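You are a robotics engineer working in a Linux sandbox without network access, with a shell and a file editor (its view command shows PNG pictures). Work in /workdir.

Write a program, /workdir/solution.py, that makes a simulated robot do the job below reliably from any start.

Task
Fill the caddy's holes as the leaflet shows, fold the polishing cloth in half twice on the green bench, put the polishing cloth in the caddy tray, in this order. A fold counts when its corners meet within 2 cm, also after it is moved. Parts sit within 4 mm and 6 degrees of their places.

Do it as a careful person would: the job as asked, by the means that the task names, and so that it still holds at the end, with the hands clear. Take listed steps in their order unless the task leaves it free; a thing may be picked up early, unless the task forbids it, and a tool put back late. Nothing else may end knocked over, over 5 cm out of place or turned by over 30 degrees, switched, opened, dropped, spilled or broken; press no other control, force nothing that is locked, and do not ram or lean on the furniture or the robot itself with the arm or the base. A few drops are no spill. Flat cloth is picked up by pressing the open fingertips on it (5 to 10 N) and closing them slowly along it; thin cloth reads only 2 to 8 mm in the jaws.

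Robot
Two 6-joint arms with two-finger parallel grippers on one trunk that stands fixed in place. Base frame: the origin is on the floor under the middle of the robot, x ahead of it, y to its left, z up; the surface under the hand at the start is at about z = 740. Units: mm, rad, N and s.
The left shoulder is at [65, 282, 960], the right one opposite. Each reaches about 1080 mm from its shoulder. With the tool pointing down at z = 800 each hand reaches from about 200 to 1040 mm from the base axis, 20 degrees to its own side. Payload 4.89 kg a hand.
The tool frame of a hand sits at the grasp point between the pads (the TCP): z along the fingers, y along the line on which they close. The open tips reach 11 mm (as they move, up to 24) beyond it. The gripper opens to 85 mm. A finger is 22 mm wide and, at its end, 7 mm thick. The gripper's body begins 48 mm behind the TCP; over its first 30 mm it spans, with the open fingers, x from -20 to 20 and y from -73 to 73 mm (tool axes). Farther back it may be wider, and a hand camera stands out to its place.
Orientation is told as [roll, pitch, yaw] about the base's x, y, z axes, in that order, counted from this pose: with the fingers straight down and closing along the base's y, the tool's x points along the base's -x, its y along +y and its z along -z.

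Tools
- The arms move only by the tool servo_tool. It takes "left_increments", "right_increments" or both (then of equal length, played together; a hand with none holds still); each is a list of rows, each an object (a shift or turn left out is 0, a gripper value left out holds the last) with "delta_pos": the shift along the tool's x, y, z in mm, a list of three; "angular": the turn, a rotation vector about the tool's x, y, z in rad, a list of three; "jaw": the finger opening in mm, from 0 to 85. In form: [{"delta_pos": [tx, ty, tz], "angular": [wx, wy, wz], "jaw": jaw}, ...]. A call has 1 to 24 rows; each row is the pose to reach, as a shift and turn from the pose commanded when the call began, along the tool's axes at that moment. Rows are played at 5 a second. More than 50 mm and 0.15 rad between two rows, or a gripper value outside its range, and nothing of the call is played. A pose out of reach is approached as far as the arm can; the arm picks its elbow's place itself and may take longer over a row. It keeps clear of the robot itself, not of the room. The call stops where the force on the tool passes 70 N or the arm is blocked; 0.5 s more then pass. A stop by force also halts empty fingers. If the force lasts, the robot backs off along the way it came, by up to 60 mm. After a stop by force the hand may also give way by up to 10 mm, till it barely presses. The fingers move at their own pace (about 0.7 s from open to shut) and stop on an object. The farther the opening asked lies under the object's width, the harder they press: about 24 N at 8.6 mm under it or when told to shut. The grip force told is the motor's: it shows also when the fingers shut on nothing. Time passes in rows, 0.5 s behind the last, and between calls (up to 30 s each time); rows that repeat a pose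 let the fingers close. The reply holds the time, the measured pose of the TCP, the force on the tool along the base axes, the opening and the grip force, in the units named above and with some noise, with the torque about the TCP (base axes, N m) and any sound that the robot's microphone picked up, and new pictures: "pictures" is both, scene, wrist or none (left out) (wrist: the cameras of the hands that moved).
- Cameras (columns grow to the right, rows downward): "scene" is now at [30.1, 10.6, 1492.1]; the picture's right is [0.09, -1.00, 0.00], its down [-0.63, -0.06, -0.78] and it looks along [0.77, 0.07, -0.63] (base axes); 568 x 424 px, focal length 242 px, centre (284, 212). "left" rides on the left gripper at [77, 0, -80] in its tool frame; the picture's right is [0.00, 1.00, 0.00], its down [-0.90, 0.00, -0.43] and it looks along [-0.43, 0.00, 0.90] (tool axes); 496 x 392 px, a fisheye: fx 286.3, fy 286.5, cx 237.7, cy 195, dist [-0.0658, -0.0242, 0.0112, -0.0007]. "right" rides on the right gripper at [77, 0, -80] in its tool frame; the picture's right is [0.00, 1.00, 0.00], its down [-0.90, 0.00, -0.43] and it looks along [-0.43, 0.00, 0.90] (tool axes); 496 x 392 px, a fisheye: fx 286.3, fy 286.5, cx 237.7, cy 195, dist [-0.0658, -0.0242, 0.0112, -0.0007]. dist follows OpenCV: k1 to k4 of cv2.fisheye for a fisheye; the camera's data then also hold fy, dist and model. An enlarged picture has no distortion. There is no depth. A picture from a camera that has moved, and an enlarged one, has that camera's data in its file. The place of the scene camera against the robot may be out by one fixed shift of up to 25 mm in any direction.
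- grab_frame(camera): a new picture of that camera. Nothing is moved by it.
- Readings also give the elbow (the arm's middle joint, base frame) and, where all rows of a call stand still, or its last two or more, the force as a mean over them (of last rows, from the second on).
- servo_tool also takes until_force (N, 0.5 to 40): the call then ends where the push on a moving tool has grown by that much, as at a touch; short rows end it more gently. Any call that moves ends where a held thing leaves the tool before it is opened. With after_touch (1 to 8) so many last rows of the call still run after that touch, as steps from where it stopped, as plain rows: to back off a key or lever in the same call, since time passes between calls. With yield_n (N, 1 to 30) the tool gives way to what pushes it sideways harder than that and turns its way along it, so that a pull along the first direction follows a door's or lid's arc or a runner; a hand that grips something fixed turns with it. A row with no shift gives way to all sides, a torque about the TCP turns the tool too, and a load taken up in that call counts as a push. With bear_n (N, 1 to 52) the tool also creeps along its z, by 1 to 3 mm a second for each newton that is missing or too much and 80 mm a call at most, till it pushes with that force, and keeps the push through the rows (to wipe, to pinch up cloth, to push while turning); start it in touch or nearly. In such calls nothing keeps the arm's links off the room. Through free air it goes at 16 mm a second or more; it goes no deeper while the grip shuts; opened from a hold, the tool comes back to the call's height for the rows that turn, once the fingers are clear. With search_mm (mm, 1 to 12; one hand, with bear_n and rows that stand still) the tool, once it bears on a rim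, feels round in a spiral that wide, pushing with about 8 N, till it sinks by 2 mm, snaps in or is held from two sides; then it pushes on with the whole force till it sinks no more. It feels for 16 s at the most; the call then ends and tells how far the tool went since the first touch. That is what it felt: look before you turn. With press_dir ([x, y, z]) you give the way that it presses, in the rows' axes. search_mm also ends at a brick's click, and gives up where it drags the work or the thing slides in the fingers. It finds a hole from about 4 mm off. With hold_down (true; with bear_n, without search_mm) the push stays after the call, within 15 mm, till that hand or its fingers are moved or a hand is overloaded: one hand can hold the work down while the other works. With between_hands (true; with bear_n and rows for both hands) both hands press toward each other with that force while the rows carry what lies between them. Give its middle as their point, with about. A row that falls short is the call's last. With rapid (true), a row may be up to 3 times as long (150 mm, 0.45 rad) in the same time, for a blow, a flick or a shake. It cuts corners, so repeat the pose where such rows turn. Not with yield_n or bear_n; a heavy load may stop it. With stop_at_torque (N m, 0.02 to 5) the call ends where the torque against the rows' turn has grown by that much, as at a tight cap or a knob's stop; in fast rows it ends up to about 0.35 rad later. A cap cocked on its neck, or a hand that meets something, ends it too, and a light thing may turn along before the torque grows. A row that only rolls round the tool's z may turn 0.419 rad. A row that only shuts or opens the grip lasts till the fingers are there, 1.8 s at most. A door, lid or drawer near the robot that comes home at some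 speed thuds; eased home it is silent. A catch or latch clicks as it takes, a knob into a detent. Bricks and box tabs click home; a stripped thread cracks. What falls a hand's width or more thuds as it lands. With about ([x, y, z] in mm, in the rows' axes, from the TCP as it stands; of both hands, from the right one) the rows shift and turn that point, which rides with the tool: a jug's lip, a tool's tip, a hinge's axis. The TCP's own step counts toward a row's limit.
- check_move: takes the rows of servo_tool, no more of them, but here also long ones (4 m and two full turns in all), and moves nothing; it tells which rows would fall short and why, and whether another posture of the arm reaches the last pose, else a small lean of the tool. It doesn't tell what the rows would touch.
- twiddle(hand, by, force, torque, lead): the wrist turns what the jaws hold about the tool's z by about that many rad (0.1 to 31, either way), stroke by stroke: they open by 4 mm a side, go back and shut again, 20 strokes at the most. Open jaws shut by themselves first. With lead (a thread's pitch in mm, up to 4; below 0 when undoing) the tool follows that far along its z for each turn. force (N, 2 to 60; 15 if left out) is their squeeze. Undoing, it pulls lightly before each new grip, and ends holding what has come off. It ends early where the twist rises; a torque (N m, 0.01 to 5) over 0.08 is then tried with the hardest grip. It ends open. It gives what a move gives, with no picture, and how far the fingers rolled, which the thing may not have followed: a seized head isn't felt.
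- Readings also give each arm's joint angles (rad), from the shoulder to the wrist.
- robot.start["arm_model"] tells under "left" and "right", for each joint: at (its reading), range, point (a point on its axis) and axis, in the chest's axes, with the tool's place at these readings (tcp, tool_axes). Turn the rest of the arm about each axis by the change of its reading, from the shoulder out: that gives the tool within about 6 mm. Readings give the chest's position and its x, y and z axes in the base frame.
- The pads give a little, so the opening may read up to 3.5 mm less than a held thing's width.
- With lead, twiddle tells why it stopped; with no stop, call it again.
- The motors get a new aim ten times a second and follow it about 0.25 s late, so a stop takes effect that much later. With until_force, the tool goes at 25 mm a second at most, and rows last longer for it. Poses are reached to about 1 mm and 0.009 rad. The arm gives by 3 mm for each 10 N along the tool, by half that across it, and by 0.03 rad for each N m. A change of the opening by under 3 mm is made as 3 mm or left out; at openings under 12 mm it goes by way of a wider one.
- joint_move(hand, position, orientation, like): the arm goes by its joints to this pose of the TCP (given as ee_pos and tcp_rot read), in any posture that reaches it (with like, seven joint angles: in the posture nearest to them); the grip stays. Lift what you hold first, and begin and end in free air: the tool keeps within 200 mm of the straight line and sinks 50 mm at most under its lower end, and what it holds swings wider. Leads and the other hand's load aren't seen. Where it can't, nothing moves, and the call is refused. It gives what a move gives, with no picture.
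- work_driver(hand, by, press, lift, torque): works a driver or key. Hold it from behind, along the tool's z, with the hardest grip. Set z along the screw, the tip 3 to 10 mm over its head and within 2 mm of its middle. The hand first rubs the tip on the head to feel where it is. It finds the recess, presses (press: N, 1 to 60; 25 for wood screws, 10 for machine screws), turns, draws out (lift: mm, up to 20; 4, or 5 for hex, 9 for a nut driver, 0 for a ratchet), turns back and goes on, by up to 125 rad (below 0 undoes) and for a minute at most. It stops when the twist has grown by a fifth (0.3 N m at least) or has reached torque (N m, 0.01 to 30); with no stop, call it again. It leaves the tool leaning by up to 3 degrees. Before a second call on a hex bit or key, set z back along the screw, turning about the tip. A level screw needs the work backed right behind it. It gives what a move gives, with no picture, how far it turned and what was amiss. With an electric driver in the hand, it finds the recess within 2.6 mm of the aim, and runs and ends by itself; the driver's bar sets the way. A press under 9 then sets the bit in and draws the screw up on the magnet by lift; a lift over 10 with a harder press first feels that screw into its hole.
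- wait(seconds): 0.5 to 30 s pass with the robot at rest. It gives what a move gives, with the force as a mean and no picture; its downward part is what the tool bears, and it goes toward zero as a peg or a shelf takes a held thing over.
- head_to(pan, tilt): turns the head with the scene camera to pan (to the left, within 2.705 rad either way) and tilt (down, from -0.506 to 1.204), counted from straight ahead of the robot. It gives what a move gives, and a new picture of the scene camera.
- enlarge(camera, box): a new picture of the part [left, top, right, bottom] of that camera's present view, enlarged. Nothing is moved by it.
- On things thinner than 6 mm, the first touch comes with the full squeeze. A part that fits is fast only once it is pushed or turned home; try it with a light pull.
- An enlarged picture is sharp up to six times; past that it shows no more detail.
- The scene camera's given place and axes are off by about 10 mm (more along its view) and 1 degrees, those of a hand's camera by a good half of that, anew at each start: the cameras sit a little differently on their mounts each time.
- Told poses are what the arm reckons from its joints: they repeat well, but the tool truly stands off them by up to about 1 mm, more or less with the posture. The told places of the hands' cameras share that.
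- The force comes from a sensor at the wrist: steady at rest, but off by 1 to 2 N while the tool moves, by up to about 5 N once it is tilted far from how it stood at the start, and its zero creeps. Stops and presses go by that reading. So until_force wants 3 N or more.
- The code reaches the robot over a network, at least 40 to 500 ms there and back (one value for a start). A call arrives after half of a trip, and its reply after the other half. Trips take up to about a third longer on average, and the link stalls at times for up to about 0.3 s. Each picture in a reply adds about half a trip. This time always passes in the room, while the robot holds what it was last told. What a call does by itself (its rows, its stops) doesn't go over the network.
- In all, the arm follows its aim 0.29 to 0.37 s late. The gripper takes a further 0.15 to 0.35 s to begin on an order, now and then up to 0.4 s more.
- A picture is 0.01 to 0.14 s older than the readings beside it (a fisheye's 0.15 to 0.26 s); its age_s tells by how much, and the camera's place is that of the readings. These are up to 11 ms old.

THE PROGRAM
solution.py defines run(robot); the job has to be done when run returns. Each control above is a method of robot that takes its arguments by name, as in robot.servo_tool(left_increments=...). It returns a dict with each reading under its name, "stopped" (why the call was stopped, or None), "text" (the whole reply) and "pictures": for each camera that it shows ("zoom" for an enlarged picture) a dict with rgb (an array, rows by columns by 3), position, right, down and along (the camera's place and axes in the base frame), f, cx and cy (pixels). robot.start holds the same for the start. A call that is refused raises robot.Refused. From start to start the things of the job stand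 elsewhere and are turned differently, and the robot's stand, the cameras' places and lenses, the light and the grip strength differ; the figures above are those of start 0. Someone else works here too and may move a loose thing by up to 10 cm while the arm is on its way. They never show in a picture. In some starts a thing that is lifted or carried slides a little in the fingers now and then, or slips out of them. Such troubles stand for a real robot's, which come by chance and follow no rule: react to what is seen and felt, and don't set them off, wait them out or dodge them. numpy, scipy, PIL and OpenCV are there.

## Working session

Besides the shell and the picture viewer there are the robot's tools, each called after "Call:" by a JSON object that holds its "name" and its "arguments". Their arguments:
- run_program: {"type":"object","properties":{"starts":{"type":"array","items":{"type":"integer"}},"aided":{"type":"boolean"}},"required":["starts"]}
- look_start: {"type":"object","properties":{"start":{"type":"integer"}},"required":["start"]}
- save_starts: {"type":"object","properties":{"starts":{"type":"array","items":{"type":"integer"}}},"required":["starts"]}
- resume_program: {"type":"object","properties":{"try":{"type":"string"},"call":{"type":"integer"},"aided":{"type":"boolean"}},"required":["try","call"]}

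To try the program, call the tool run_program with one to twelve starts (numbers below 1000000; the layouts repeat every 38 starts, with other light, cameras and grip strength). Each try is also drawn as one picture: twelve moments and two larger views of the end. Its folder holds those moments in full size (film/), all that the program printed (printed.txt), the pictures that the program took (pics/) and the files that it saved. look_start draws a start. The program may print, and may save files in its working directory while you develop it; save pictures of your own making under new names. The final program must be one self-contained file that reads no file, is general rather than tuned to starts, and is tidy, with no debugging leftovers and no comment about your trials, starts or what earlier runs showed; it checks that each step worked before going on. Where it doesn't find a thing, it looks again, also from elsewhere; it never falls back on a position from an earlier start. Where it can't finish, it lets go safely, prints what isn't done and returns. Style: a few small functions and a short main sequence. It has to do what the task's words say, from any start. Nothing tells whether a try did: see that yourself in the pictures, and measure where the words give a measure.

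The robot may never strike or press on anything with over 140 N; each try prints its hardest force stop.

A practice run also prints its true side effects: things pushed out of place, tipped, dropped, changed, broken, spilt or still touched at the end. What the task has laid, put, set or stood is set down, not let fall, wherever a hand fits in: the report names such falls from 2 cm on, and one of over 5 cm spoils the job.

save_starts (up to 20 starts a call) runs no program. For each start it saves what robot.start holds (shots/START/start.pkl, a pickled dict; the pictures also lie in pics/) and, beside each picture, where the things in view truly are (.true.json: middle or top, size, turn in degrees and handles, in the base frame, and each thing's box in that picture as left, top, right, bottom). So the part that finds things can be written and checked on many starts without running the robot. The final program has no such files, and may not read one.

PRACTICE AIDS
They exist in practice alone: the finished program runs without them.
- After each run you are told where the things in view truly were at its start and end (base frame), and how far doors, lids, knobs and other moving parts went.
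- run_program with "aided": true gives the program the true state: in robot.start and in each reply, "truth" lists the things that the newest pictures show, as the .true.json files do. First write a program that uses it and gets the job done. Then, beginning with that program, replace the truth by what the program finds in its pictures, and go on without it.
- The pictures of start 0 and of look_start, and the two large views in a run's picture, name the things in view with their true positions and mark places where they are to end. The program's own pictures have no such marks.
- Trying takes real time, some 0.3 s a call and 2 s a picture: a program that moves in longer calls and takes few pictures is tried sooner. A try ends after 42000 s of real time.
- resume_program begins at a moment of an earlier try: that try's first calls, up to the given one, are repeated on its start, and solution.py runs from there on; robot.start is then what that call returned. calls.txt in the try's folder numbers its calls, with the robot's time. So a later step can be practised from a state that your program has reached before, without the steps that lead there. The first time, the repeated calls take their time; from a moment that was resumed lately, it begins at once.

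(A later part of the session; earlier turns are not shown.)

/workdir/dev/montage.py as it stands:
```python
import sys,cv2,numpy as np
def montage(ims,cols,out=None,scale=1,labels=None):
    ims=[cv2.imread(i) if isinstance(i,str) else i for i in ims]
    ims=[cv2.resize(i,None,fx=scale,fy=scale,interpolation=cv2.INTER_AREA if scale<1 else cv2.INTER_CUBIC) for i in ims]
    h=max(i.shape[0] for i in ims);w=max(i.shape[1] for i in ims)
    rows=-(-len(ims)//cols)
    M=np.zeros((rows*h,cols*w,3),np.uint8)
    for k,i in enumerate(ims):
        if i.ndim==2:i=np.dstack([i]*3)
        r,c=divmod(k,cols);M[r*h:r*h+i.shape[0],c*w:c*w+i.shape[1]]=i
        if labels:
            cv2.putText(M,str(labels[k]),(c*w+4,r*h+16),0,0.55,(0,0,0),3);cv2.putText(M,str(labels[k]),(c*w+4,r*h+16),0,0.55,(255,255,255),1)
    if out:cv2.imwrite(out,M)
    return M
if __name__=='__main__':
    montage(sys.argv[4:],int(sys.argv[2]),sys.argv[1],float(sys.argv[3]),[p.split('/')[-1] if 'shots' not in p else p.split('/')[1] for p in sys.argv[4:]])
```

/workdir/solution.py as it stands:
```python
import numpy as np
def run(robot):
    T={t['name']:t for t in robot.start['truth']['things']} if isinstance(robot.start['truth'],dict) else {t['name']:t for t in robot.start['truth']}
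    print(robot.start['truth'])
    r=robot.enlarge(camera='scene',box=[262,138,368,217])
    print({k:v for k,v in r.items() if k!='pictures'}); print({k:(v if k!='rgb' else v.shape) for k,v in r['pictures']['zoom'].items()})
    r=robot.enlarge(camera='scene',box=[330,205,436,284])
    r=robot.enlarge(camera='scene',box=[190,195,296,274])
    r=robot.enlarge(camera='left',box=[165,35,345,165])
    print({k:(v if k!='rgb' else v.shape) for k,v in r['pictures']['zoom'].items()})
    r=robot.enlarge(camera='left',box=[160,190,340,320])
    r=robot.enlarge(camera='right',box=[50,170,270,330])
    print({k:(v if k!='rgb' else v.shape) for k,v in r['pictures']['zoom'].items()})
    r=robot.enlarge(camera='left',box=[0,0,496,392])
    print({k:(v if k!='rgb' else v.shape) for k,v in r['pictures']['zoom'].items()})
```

View /workdir/view/a.png

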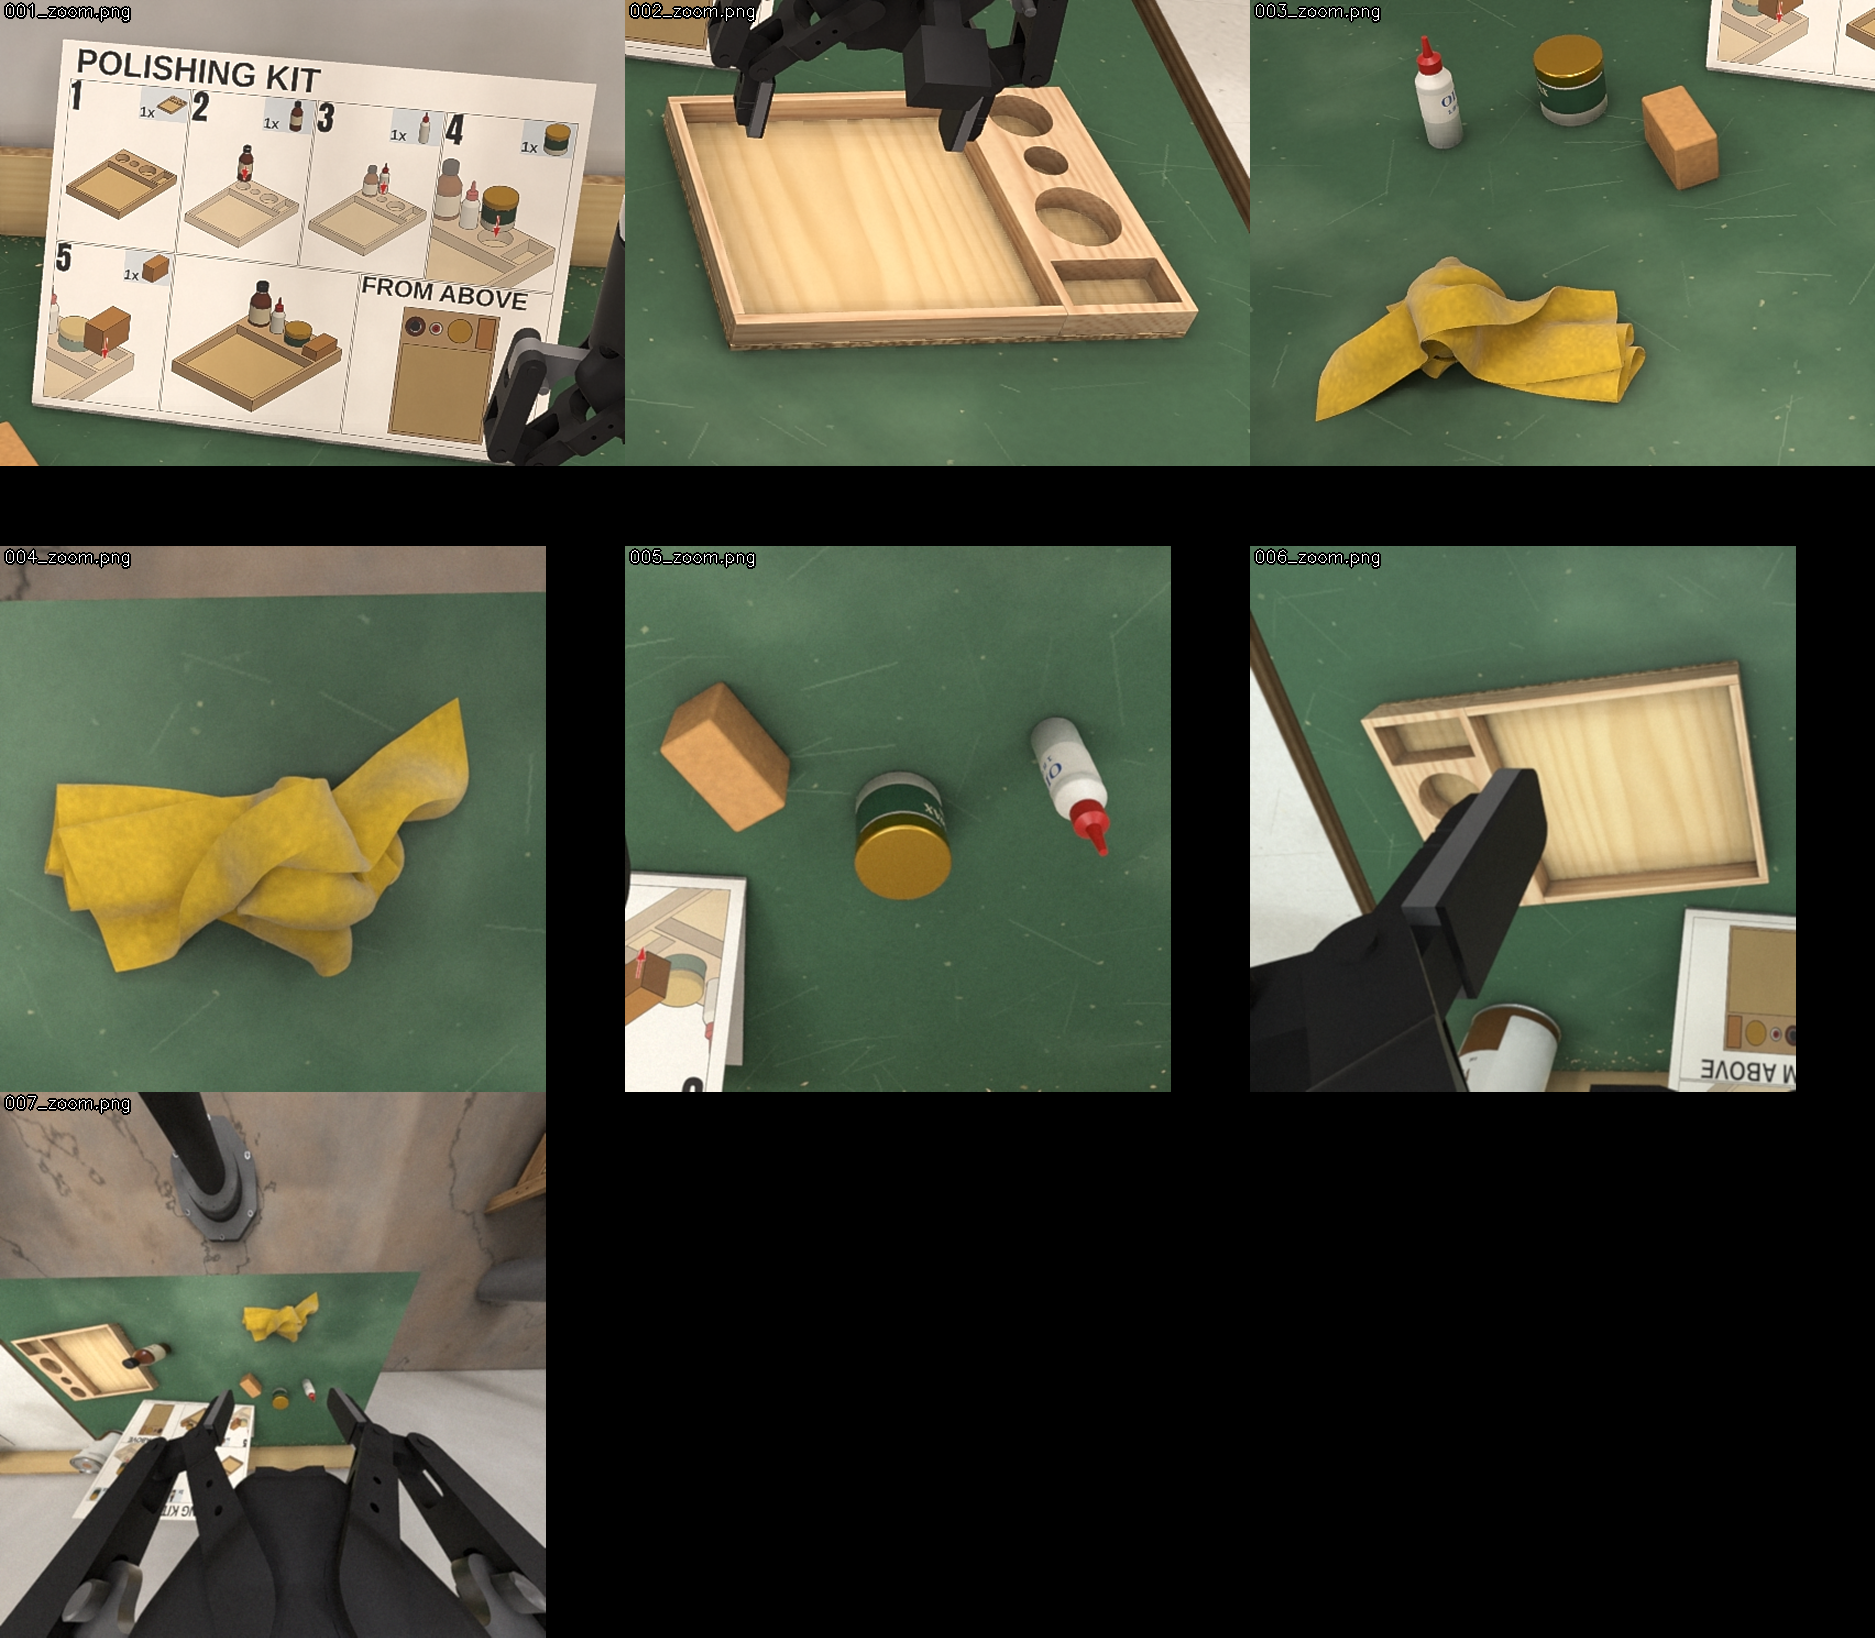

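View /workdir/runs/004_start0/film.png

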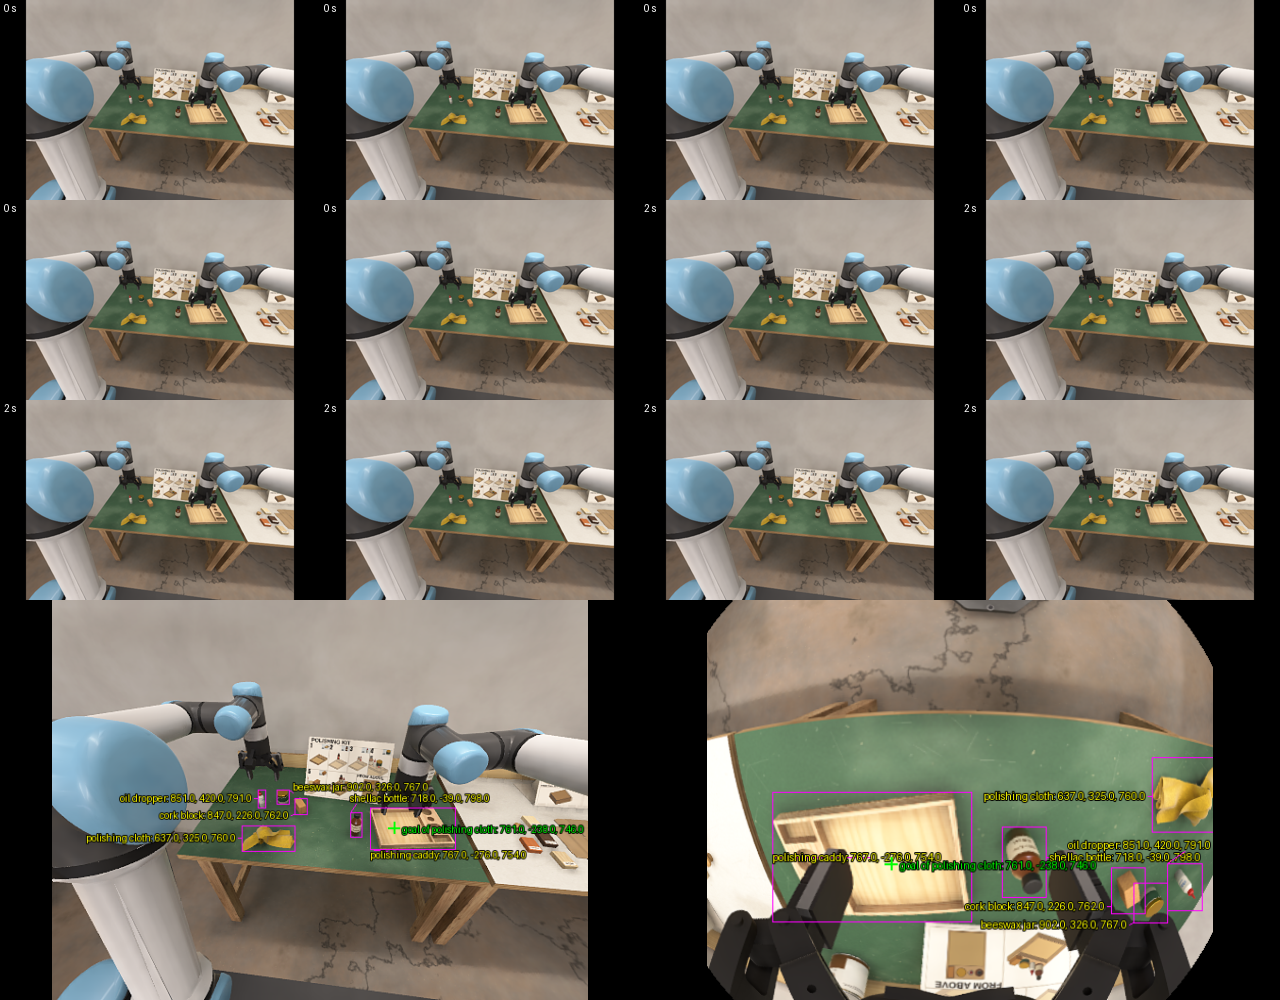

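```bash
cd /workdir; cat > dev/common.py <<'E'
import json,pickle,sys,glob,os
import numpy as np,cv2
sys.path.insert(0,'/workdir/dev')
from montage import montage
np.set_printoptions(precision=2,suppress=True,linewidth=200)
def truth(s):
    T={}
    for c in ['scene','left','right']:
        for t in json.load(open(f'/workdir/shots/{s}/pics/000_{c}.true.json'))['things']: T[t['name']]=t
    return T
def start(s): return pickle.load(open(f'/workdir/shots/{s}/start.pkl','rb'))
def loadpic(p):
    p=p.rsplit('.',1)[0]
    d=json.load(open(p+'.json'))
    d={k:(np.array(v) if isinstance(v,list) else v) for k,v in d.items()}
    d['rgb']=cv2.imread(p+'.png')[...,::-1].copy()
    return d
def project(pic,P):
    d=np.asarray(P,float)-pic['position']
    x,y,z=d@pic['right'],d@pic['down'],d@pic['along']
    if pic.get('model')=='fisheye':
        r=np.hypot(x,y)+1e-9;t=np.arctan2(r,z);k=pic['dist']
        s=t*(1+k[0]*t**2+k[1]*t**4+k[2]*t**6+k[3]*t**8)/r
    else: s=1/np.maximum(z,1e-6)
    return np.stack([pic['cx']+pic['f']*x*s,pic['cy']+pic.get('fy',pic['f'])*y*s],-1)
def ortho(pic,c,half,z,res=1):
    g=np.arange(half,-half,-res)
    X,Y=np.meshgrid(c[0]+g,c[1]+g,indexing='ij')
    uv=project(pic,np.stack([X,Y,np.full_like(X,z)],-1)).astype(np.float32)
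    return cv2.remap(pic['rgb'],uv[...,0],uv[...,1],cv2.INTER_CUBIC)
E
python3 - <<'E'
import sys;sys.path.insert(0,'dev')
from common import *
ims=[]
for s in range(38):
    d=start(s);T=truth(s);c=T['polishing cloth']
    p=d['pictures']['left']
    o=ortho(p,c['centre'],140,741)[40:-40,:,::-1].copy()
    for k,q in enumerate(c['own_corners']):
        q=np.array(q);q=p['position']+(q-p['position'])*(741-p['position'][2])/(q[2]-p['position'][2])
        u=(int(140-(q[1]-c['centre'][1])),int(100-(q[0]-c['centre'][0])))
        cv2.circle(o,u,2,(0,0,255),-1);cv2.putText(o,str(k),(u[0]+3,u[1]+12),0,.4,(255,0,255),1)
    ims.append(o)
    if s<10:print(s,[(round(p['f'],1),p['cx'],p['cy'],p.get('dist'),p['rgb'].shape) for p in d['pictures'].values()])
montage(ims,7,'view/a.png',1,list(range(38)))
E
```

```text
0 [(242.0, 284.0, 212.0, None, (424, 568, 3)), (286.3, 237.7, 195.0, array([-0.07, -0.02,  0.01, -0.  ]), (392, 496, 3)), (286.3, 237.7, 195.0, array([-0.07, -0.02,  0.01, -0.  ]), (392, 496, 3))]
1 [(212.6, 284.0, 212.0, None, (424, 568, 3)), (286.3, 237.7, 195.0, array([-0.07, -0.02,  0.01, -0.  ]), (392, 496, 3)), (286.3, 237.7, 195.0, array([-0.07, -0.02,  0.01, -0.  ]), (392, 496, 3))]
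2 [(260.2, 284.0, 212.0, None, (424, 568, 3)), (286.3, 237.7, 195.0, array([-0.07, -0.02,  0.01, -0.  ]), (392, 496, 3)), (286.3, 237.7, 195.0, array([-0.07, -0.02,  0.01, -0.  ]), (392, 496, 3))]
3 [(274.3, 284.0, 212.0, None, (424, 568, 3)), (286.3, 237.7, 195.0, array([-0.07, -0.02,  0.01, -0.  ]), (392, 496, 3)), (286.3, 237.7, 195.0, array([-0.07, -0.02,  0.01, -0.  ]), (392, 496, 3))]
4 [(239.3, 284.0, 212.0, None, (424, 568, 3)), (286.3, 237.7, 195.0, array([-0.07, -0.02,  0.01, -0.  ]), (392, 496, 3)), (286.3, 237.7, 195.0, array([-0.07, -0.02,  0.01, -0.  ]), (392, 496, 3))]
5 [(234.2, 284.0, 212.0, None, (424, 568, 3)), (286.3, 237.7, 195.0, array([-0.07, -0.02,  0.01, -0.  ]), (392, 496, 3)), (286.3, 237.7, 195.0, array([-0.07, -0.02,  0.01, -0.  ]), (392, 496, 3))]
6 [(229.1, 284.0, 212.0, None, (424, 568, 3)), (286.3, 237.7, 195.0, array([-0.07, -0.02,  0.01, -0.  ]), (392, 496, 3)), (286.3, 237.7, 195.0, array([-0.07, -0.02,  0.01, -0.  ]), (392, 496, 3))]
7 [(224.2, 284.0, 212.0, None, (424, 568, 3)), (286.3, 237.7, 195.0, array([-0.07, -0.02,  0.01, -0.  ]), (392, 496, 3)), (286.3, 237.7, 195.0, array([-0.07, -0.02,  0.01, -0.  ]), (392, 496, 3))]
8 [(262.7, 284.0, 212.0, None, (424, 568, 3)), (286.3, 237.7, 195.0, array([-0.07, -0.02,  0.01, -0.  ]), (392, 496, 3)), (286.3, 237.7, 195.0, array([-0.07, -0.02,  0.01, -0.  ]), (392, 496, 3))]
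9 [(289.0, 284.0, 212.0, None, (424, 568, 3)), (286.3, 237.7, 195.0, array([-0.07, -0.02,  0.01, -0.  ]), (392, 496, 3)), (286.3, 237.7, 195.0, array([-0.07, -0.02,  0.01, -0.  ]), (392, 496, 3))]
```

View /workdir/view/a.png

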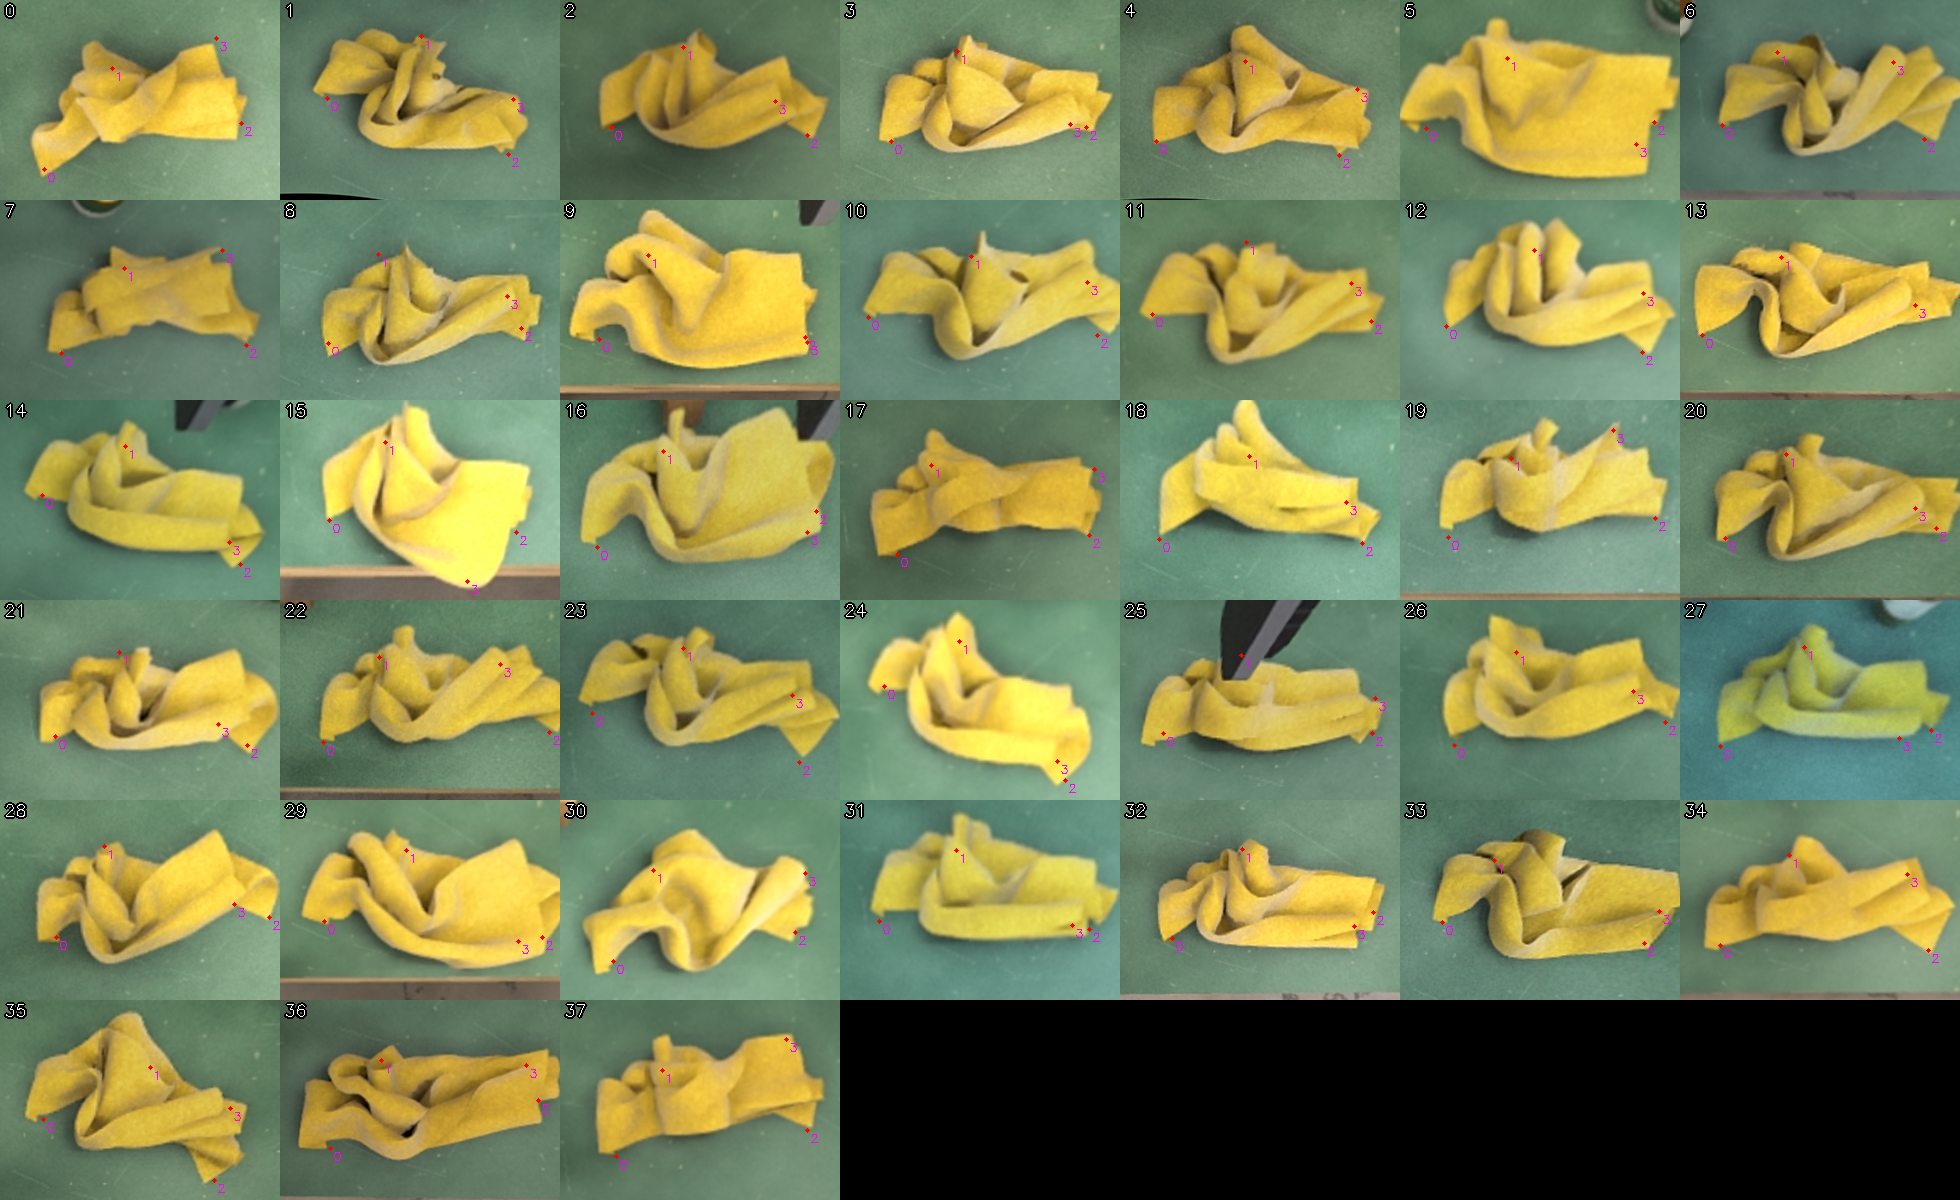

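```bash
cd /workdir; mkdir -p src; cat > src/exp_base.py <<'E'
import time
import cv2
import numpy as np
from scipy.spatial.transform import Rotation as Rot
np.set_printoptions(precision=1,suppress=True,linewidth=200)
DOWN=np.diag([-1.,1.,-1.])
def tool(yaw=0.,pitch=0.,roll=0.):
    return Rot.from_euler('xyz',[roll,pitch,yaw]).as_matrix()@DOWN
def project(pic,P):
    d=np.asarray(P,float)-pic['position']
    x,y,z=d@pic['right'],d@pic['down'],d@pic['along']
    if pic.get('model')=='fisheye':
        r=np.hypot(x,y)+1e-9;t=np.arctan2(r,z);k=pic['dist']
        s=t*(1+k[0]*t**2+k[1]*t**4+k[2]*t**6+k[3]*t**8)/r
    else: s=1/np.maximum(z,1e-6)
    return np.stack([pic['cx']+pic['f']*x*s,pic['cy']+pic.get('fy',pic['f'])*y*s],-1)
class Rig:
    def __init__(s,robot):
        s.robot=robot;s.now={};s.T={};s.cams={};s.t0=time.time();s.note(robot.start)
        if 'left_ee_pos' not in s.now or 'right_ee_pos' not in s.now: s.note(robot.wait(seconds=0.5))
    def note(s,r):
        s.now.update(r)
        for t in r.get('truth',[]) or []: s.T[t['name']]=t
        s.cams.update(r.get('pictures') or {})
        return r
    def pos(s,h): return np.array(s.now[h+'_ee_pos'],float)
    def rot(s,h):
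        r,p,y=s.now[h+'_tcp_rot'];return tool(y,p,r)
    def force(s,h): return np.array(s.now[h+'_wrist_force'],float)
    def say(s,tag,hs=('left','right')):
        print(f"{tag} t={s.now['time_s']} real={time.time()-s.t0:.0f}",*[f"{h[0]}:{s.pos(h)} F{s.force(h)} w{s.now[h+'_grip_width']} g{s.now[h+'_gripper_force']}" for h in hs],s.now.get('stopped') or '')
    def play(s,paths,**kw):
        n=max(len(p) for p in paths.values())
        base={h:(s.pos(h),s.rot(h)) for h in paths}
        for i in range(0,n,24):
            args={}
            for h,p in paths.items():
                p=(p+[p[-1]]*n)[:n][i:i+24];p0,R0=base[h];rows=[]
                for q,R,j in p:
                    row={'delta_pos':(R0.T@(q-p0)).tolist(),'angular':Rot.from_matrix(R0.T@R).as_rotvec().tolist()}
                    if j is not None: row['jaw']=float(j)
                    rows.append(row)
                args[h+'_increments']=rows;base[h]=p[-1][:2]
            r=s.note(s.robot.servo_tool(**args,**kw))
            if r['stopped']: break
        return r
    def go(s,step=45,turn=0.14,jaw=None,opts={},**legs):
        "legs: hand=[(pos,R),...] equal counts"
        legs={h:(l if isinstance(l,list) else [l]) for h,l in legs.items()}
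        cur={h:(s.pos(h),s.rot(h)) for h in legs};paths={h:[] for h in legs}
        for k in range(len(next(iter(legs.values())))):
            tg={h:(np.array(l[k][0],float),cur[h][1] if l[k][1] is None else l[k][1]) for h,l in legs.items()}
            w={h:Rot.from_matrix(cur[h][1].T@tg[h][1]).as_rotvec() for h in legs}
            n=int(max(max(np.linalg.norm(tg[h][0]-cur[h][0])/step,np.linalg.norm(w[h])/turn) for h in legs))+1
            for h in legs:
                paths[h]+=[(cur[h][0]+(tg[h][0]-cur[h][0])*i/n,cur[h][1]@Rot.from_rotvec(w[h]*i/n).as_matrix(),jaw) for i in range(1,n+1)]
            cur=tg
        return s.play(paths,**opts)
    def jaws(s,hs,seq,**kw):
        if isinstance(hs,str):hs=[hs]
        return s.note(s.robot.servo_tool(**{h+'_increments':[{'jaw':float(j)} for j in seq] for h in hs},**kw))
    def zoom(s,P,half=250,cam='scene'):
        if cam not in s.cams or cam!='scene': s.note(s.robot.grab_frame(camera=cam))
        c=s.cams[cam];u,v=project(c,P);r=half*c['f']/((np.array(P)-c['position'])@c['along'])
        H,W=c['rgb'].shape[:2]
        return s.note(s.robot.enlarge(camera=cam,box=[int(max(0,u-r*1.33)),int(max(0,v-r)),int(min(W,u+r*1.33)),int(min(H,v+r))]))
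    def cloth(s):
        c=s.T['polishing cloth'];print('   cloth',c['own_corners'],c['lies_open'],c['top_z']);return np.array(c['own_corners'])
E
cat > src/e1.py <<'E'
def run(robot):
    g=Rig(robot)
    C=g.cloth()
    p=C[0]+[22,-8,0]
    R=tool(np.radians(-20))
    g.go(left=([p[0],p[1],790],R),jaw=40);g.say('above')
    g.go(left=([p[0],p[1],745],R),step=3,opts=dict(until_force=4));g.say('touch');print(g.now['text'])
    g.zoom(p,100)
    g.jaws('left',[40,40,36,32,28,24,20,16,12,8,4,0,0],bear_n=7);g.say('pinch');print(g.now['text'])
    g.zoom(p,100);g.note(robot.grab_frame(camera='left'))
    g.go(left=([p[0]+20,p[1]-30,850],R),step=20);g.say('lift')
    g.zoom(p+[0,-50,50],150);g.note(robot.grab_frame(camera='left'));g.cloth()
    g.go(left=([640,250,1230],R),step=30);g.say('lift')
    g.zoom([640,250,1000],300);g.note(robot.grab_frame(camera='left'));g.cloth()
    g.note(robot.wait(seconds=3));g.say('wait')
    g.zoom([640,250,1000],300);g.cloth()
    g.go(left=[([680,100,1180],R),([680,130,1080],R),([680,520,790],R),([680,560,780],R)],step=25);g.say('lay')
    g.zoom([680,330,760],250);g.cloth()
    g.jaws('left',[60,60]);g.go(left=([680,560,950],R));g.say('up')
    g.zoom([680,330,760],250);g.cloth()
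E
cat src/exp_base.py src/e1.py > solution.py
```

```text
(no output)
```

Call:
{"name": "run_program", "arguments": {"starts": [0], "aided": true}}

```text
start 0: the program ran to its end; ended at 33 s after 20 calls; force stops 0; side effects: none; picture: runs/005_start0/film.png
truly, at the start (base frame, mm): polishing caddy middle [767.0, -276.0, 754.0], turned -172.0 degrees; shellac bottle middle [718.0, -39.0, 798.0], turned -84.0 degrees; oil dropper middle [851.0, 420.0, 791.0], turned -8.0 degrees; beeswax jar middle [902.0, 326.0, 767.0], turned -168.0 degrees; cork block middle [847.0, 226.0, 762.0], turned -57.0 degrees; polishing cloth middle [637.0, 325.0, 760.0], its own corners [[568.0, 421.0, 741.0], [669.0, 353.0, 741.0], [614.0, 224.0, 741.0], [697.0, 249.0, 746.0]], 18% lying open; green bench top [878.0, 80.0, 740.0], turned -90.0 degrees; caddy tray top [761.0, -238.0, 746.0], turned -172.0 degrees
truly, at the end (base frame, mm): polishing caddy middle [767.0, -276.0, 754.0], turned -172.0 degrees; shellac bottle middle [718.0, -39.0, 798.0], turned -84.0 degrees; oil dropper middle [851.0, 420.0, 791.0], turned -8.0 degrees; beeswax jar middle [902.0, 326.0, 767.0], turned -168.0 degrees; cork block middle [847.0, 226.0, 762.0], turned -57.0 degrees; polishing cloth middle [706.0, 387.0, 748.0], its own corners [[692.0, 562.0, 767.0], [648.0, 351.0, 741.0], [789.0, 203.0, 741.0], [622.0, 308.0, 741.0]], 47% lying open; green bench top [878.0, 80.0, 740.0], turned -90.0 degrees; caddy tray top [761.0, -238.0, 746.0], turned -172.0 degrees
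 position: [0.0, 0.1, 960.1]
chest axes: [[1.0, 0.0, 0.0], [0.0, 1.0, 0.0], [0.0, 0.0, 1.0]]
head pan, tilt: [0.091, 0.684]
stopped in row 12 (left hand): the force on the tool changed by as much as was asked; the commanded pose now lies on the row's line, as far along as the tool got
pinch t=9.7 real=20 l:[590.8 412.8 765.5] F[-1.2 -1.   7.6] w2.3 g23.5 r:[ 541.7 -142.9 1037.2] F[-0.2  0.   0.3] w85.1 g0.0 
time_s: 9.7
left_ee_pos: [590.8, 412.8, 765.5]
left_tcp_rot: [0.0, -0.003, -0.353]
left_wrist_force: [-1.2, -1.0, 7.6]
left_mean force: [-0.55, -0.93, 7.09]
left_moment: [-0.02, -0.02, -0.02]
left_grip_width: 2.3
left_gripper_force: 23.5
left_joint angles: [-0.243, 0.487, 0.0, 2.077, 2.566, 1.569, -0.593]
left_elbow: [254.9, 460.9, 1336.1]
right_ee_pos: [541.7, -142.9, 1037.2]
right_tcp_rot: [0.0, -0.002, 0.0]
right_wrist_force: [-0.2, 0.0, 0.3]
right_mean force: [-0.05, -0.01, 0.17]
right_moment: [0.01, -0.03, 0.01]
right_grip_width: 85.1
right_gripper_force: 0.0
right_joint angles: [0.278, 0.143, 0.0, 1.689, 1.833, 1.571, 0.278]
right_elbow: [116.1, -397.0, 1381.0]
left joints allow a turn about the tool's z of: [2.443, -3.665]
chest position: [-0.2, -0.0, 960.1]
chest axes: [[1.0, 0.0, 0.0002], [0.0, 1.0, 0.0001], [-0.0002, -0.0001, 1.0]]
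head pan, tilt: [0.091, 0.684]
lift t=11.9 real=29 l:[609.1 382.6 846.2] F[-0.1  0.  -0.4] w2.3 g23.4 r:[ 541.9 -142.8 1037.2] F[-0.1 -0.3  0.5] w85.1 g0.0 
   cloth [[618.0, 379.0, 842.0], [670.0, 354.0, 741.0], [614.0, 224.0, 741.0], [697.0, 245.0, 746.0]] 0.17 844.0
lift t=16.1 real=42 l:[ 640.4  249.5 1230. ] F[ 0.4  0.2 -0.6] w2.3 g23.7 r:[ 542.  -143.  1037.1] F[-0.1 -0.4  0.3] w85.1 g0.0 
   cloth [[649.0, 246.0, 1225.0], [644.0, 293.0, 1000.0], [660.0, 234.0, 865.0], [633.0, 199.0, 976.0]] 0.11 1228.0
wait t=20.2 real=54 l:[ 640.3  249.8 1230. ] F[ 0.2  0.3 -0.5] w2.3 g23.6 r:[ 541.9 -142.9 1037.2] F[-0.2 -0.1  0.4] w85.1 g0.0 
   cloth [[649.0, 246.0, 1225.0], [639.0, 289.0, 999.0], [666.0, 233.0, 864.0], [634.0, 185.0, 978.0]] 0.12 1227.0
lay t=28.8 real=81 l:[679.9 559.7 779.9] F[ 0.  -0.5  0.1] w2.3 g23.3 r:[ 541.9 -142.8 1037.2] F[-0.1 -0.1  0.3] w85.1 g0.2 
   cloth [[688.0, 556.0, 775.0], [648.0, 352.0, 741.0], [789.0, 203.0, 741.0], [622.0, 308.0, 741.0]] 0.45 777.0
up t=32.6 real=87 l:[679.3 560.3 949.9] F[ 0.3  0.1 -0.3] w60.4 g0.1 r:[ 542.  -142.7 1037.1] F[-0.4  0.   0.3] w85.1 g0.1 
   cloth [[692.0, 562.0, 767.0], [648.0, 351.0, 741.0], [789.0, 203.0, 741.0], [622.0, 308.0, 741.0]] 0.47 775.0
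```

```bash
cd /workdir; R=$(ls -d runs/* | tail -1); cat $R/printed.txt; python3 dev/montage.py view/a.png 4 0.8 $(ls $R/pics/*.png | tail -n +4)
```

```text
   cloth [[568.0, 421.0, 741.0], [669.0, 353.0, 741.0], [614.0, 224.0, 741.0], [697.0, 249.0, 746.0]] 0.18 813.0
above t=2.1 real=1 l:[589.6 412.4 790.1] F[-0.1  0.1  0.4] w39.6 g0.0 r:[ 542.  -142.8 1037.1] F[ 0.  -0.3  0. ] w85.1 g0.1 
touch t=5.1 real=6 l:[590.2 413.2 764.2] F[-0.2 -0.4  1.1] w39.6 g0.1 r:[ 541.9 -142.9 1037.2] F[-0.2  0.   0.1] w85.1 g0.0 stopped in row 12 (left hand): the force on the tool changed by as much as was asked; the commanded pose now lies on the row's line, as far along as the tool got
time_s: 5.1
left_ee_pos: [590.2, 413.2, 764.2]
left_tcp_rot: [-0.006, 0.0, -0.354]
left_wrist_force: [-0.2, -0.4, 1.1]
left_moment: [0.07, -0.05, 0.0]
left_grip_width: 39.6
left_gripper_force: 0.1
left_joint angles: [-0.244, 0.49, 0.0, 2.075, 2.56, 1.567, -0.599]
left_elbow: [255.9, 461.9, 1335.0]
right_ee_pos: [541.9, -142.9, 1037.2]
right_tcp_rot: [0.0, 0.0, 0.0]
right_wrist_force: [-0.2, 0.0, 0.1]
right_moment: [0.0, -0.05, 0.01]
right_grip_width: 85.1
right_gripper_force: 0.0
right_joint angles: [0.278, 0.143, 0.0, 1.689, 1.833, 1.571, 0.278]
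right_elbow: [116.1, -397.0, 1381.0]
left joints allow a turn about the tool's z of: [2.443, -3.665]
chest position: [0.0, 0.1, 960.1]
chest axes: [[1.0, 0.0, 0.0], [0.0, 1.0, 0.0], [0.0, 0.0, 1.0]]
head pan, tilt: [0.091, 0.684]
stopped in row 12 (left hand): the force on the tool changed by as much as was asked; the commanded pose now lies on the row's line, as far along as the tool got
pinch t=9.7 real=20 l:[590.8 412.8 765.5] F[-1.2 -1.   7.6] w2.3 g23.5 r:[ 541.7 -142.9 1037.2] F[-0.2  0.   0.3] w85.1 g0.0 
time_s: 9.7
left_ee_pos: [590.8, 412.8, 765.5]
left_tcp_rot: [0.0, -0.003, -0.353]
left_wrist_force: [-1.2, -1.0, 7.6]
left_mean force: [-0.55, -0.93, 7.09]
left_moment: [-0.02, -0.02, -0.02]
left_grip_width: 2.3
left_gripper_force: 23.5
left_joint angles: [-0.243, 0.487, 0.0, 2.077, 2.566, 1.569, -0.593]
left_elbow: [254.9, 460.9, 1336.1]
right_ee_pos: [541.7, -142.9, 1037.2]
right_tcp_rot: [0.0, -0.002, 0.0]
right_wrist_force: [-0.2, 0.0, 0.3]
right_mean force: [-0.05, -0.01, 0.17]
right_moment: [0.01, -0.03, 0.01]
right_grip_width: 85.1
right_gripper_force: 0.0
right_joint angles: [0.278, 0.143, 0.0, 1.689, 1.833, 1.571, 0.278]
right_elbow: [116.1, -397.0, 1381.0]
left joints allow a turn about the tool's z of: [2.443, -3.665]
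chest position: [-0.2, -0.0, 960.1]
chest axes: [[1.0, 0.0, 0.0002], [0.0, 1.0, 0.0001], [-0.0002, -0.0001, 1.0]]
head pan, tilt: [0.091, 0.684]
lift t=11.9 real=29 l:[609.1 382.6 846.2] F[-0.1  0.  -0.4] w2.3 g23.4 r:[ 541.9 -142.8 1037.2] F[-0.1 -0.3  0.5] w85.1 g0.0 
   cloth [[618.0, 379.0, 842.0], [670.0, 354.0, 741.0], [614.0, 224.0, 741.0], [697.0, 245.0, 746.0]] 0.17 844.0
lift t=16.1 real=42 l:[ 640.4  249.5 1230. ] F[ 0.4  0.2 -0.6] w2.3 g23.7 r:[ 542.  -143.  1037.1] F[-0.1 -0.4  0.3] w85.1 g0.0 
   cloth [[649.0, 246.0, 1225.0], [644.0, 293.0, 1000.0], [660.0, 234.0, 865.0], [633.0, 199.0, 976.0]] 0.11 1228.0
wait t=20.2 real=54 l:[ 640.3  249.8 1230. ] F[ 0.2  0.3 -0.5] w2.3 g23.6 r:[ 541.9 -142.9 1037.2] F[-0.2 -0.1  0.4] w85.1 g0.0 
   cloth [[649.0, 246.0, 1225.0], [639.0, 289.0, 999.0], [666.0, 233.0, 864.0], [634.0, 185.0, 978.0]] 0.12 1227.0
lay t=28.8 real=81 l:[679.9 559.7 779.9] F[ 0.  -0.5  0.1] w2.3 g23.3 r:[ 541.9 -142.8 1037.2] F[-0.1 -0.1  0.3] w85.1 g0.2 
   cloth [[688.0, 556.0, 775.0], [648.0, 352.0, 741.0], [789.0, 203.0, 741.0], [622.0, 308.0, 741.0]] 0.45 777.0
up t=32.6 real=87 l:[679.3 560.3 949.9] F[ 0.3  0.1 -0.3] w60.4 g0.1 r:[ 542.  -142.7 1037.1] F[-0.4  0.   0.3] w85.1 g0.1 
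   cloth [[692.0, 562.0, 767.0], [648.0, 351.0, 741.0], [789.0, 203.0, 741.0], [622.0, 308.0, 741.0]] 0.47 775.0
```

View /workdir/view/a.png

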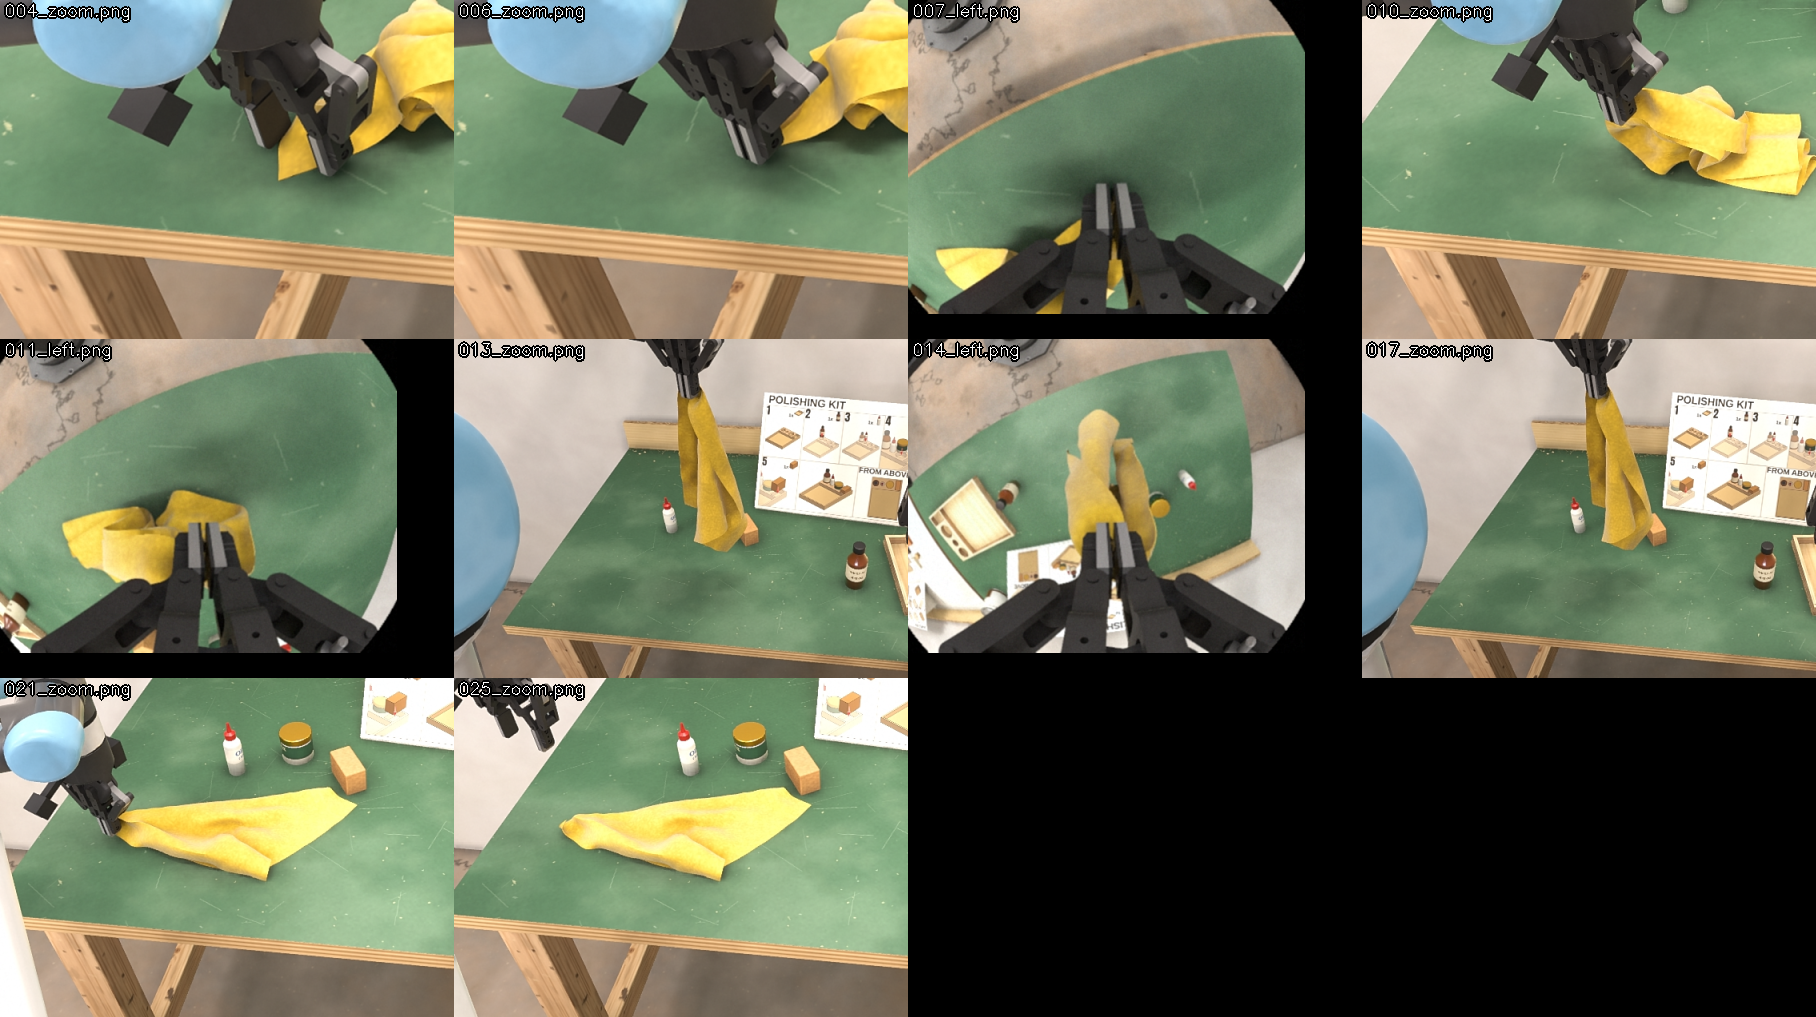

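```bash
cd /workdir; cat > src/e2.py <<'E'
def run(robot):
    g=Rig(robot)
    W=dict(pictures='wrist')
    rad=np.radians
    for x,y,z,yaw,pitch in [(680,230,1130,0,0),(740,260,980,75,0),(740,200,980,-75,0),(640,230,930,0,15),(680,230,1050,0,-15)]:
        g.go(left=([x,y,z],tool(rad(yaw),rad(pitch))),right=([x,-y,z],tool(rad(-yaw),rad(pitch))),opts=W)
    c=g.T['polishing caddy']['centre']
    g.go(left=([600,420,1050],tool()),right=([c[0]+20,c[1],1020],tool()),opts=W)
    g.note(robot.enlarge(camera='right',box=[100,0,380,260]))
    a=rad(g.T['polishing caddy']['yaw']);h=np.array(c)+107*np.array([-np.sin(a),np.cos(a),0])
    g.go(right=([h[0],h[1],920],tool()),opts=W)
    g.note(robot.enlarge(camera='right',box=[100,0,380,270]))
    g.go(right=([600,-420,1050],tool()))
    for n in ['shellac bottle','oil dropper','beeswax jar','cork block']:
        p=g.T[n]['centre'];h='left' if p[1]>0 else 'right'
        g.go(**{h:[([p[0]-30,p[1],1000],tool()),([p[0]-30,p[1],900],tool())]},opts=W)
        u,v=project(g.cams[h],p)
        g.note(robot.enlarge(camera=h,box=[int(u-90),int(v-90),int(u+90),int(v+90)]))
        g.go(**{h:[([p[0]-30,p[1],1000],tool()),([600,420 if h=='left' else -420,1050],tool())]})
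    g.note(robot.grab_frame(camera='scene'))
    g.zoom([1080,g.T['green bench']['top'][1]-100,850] if 'green bench' in g.T else [1080,-200,850],220)
    g.say('end')
E
cat src/exp_base.py src/e2.py > solution.py
```

```text
(no output)
```

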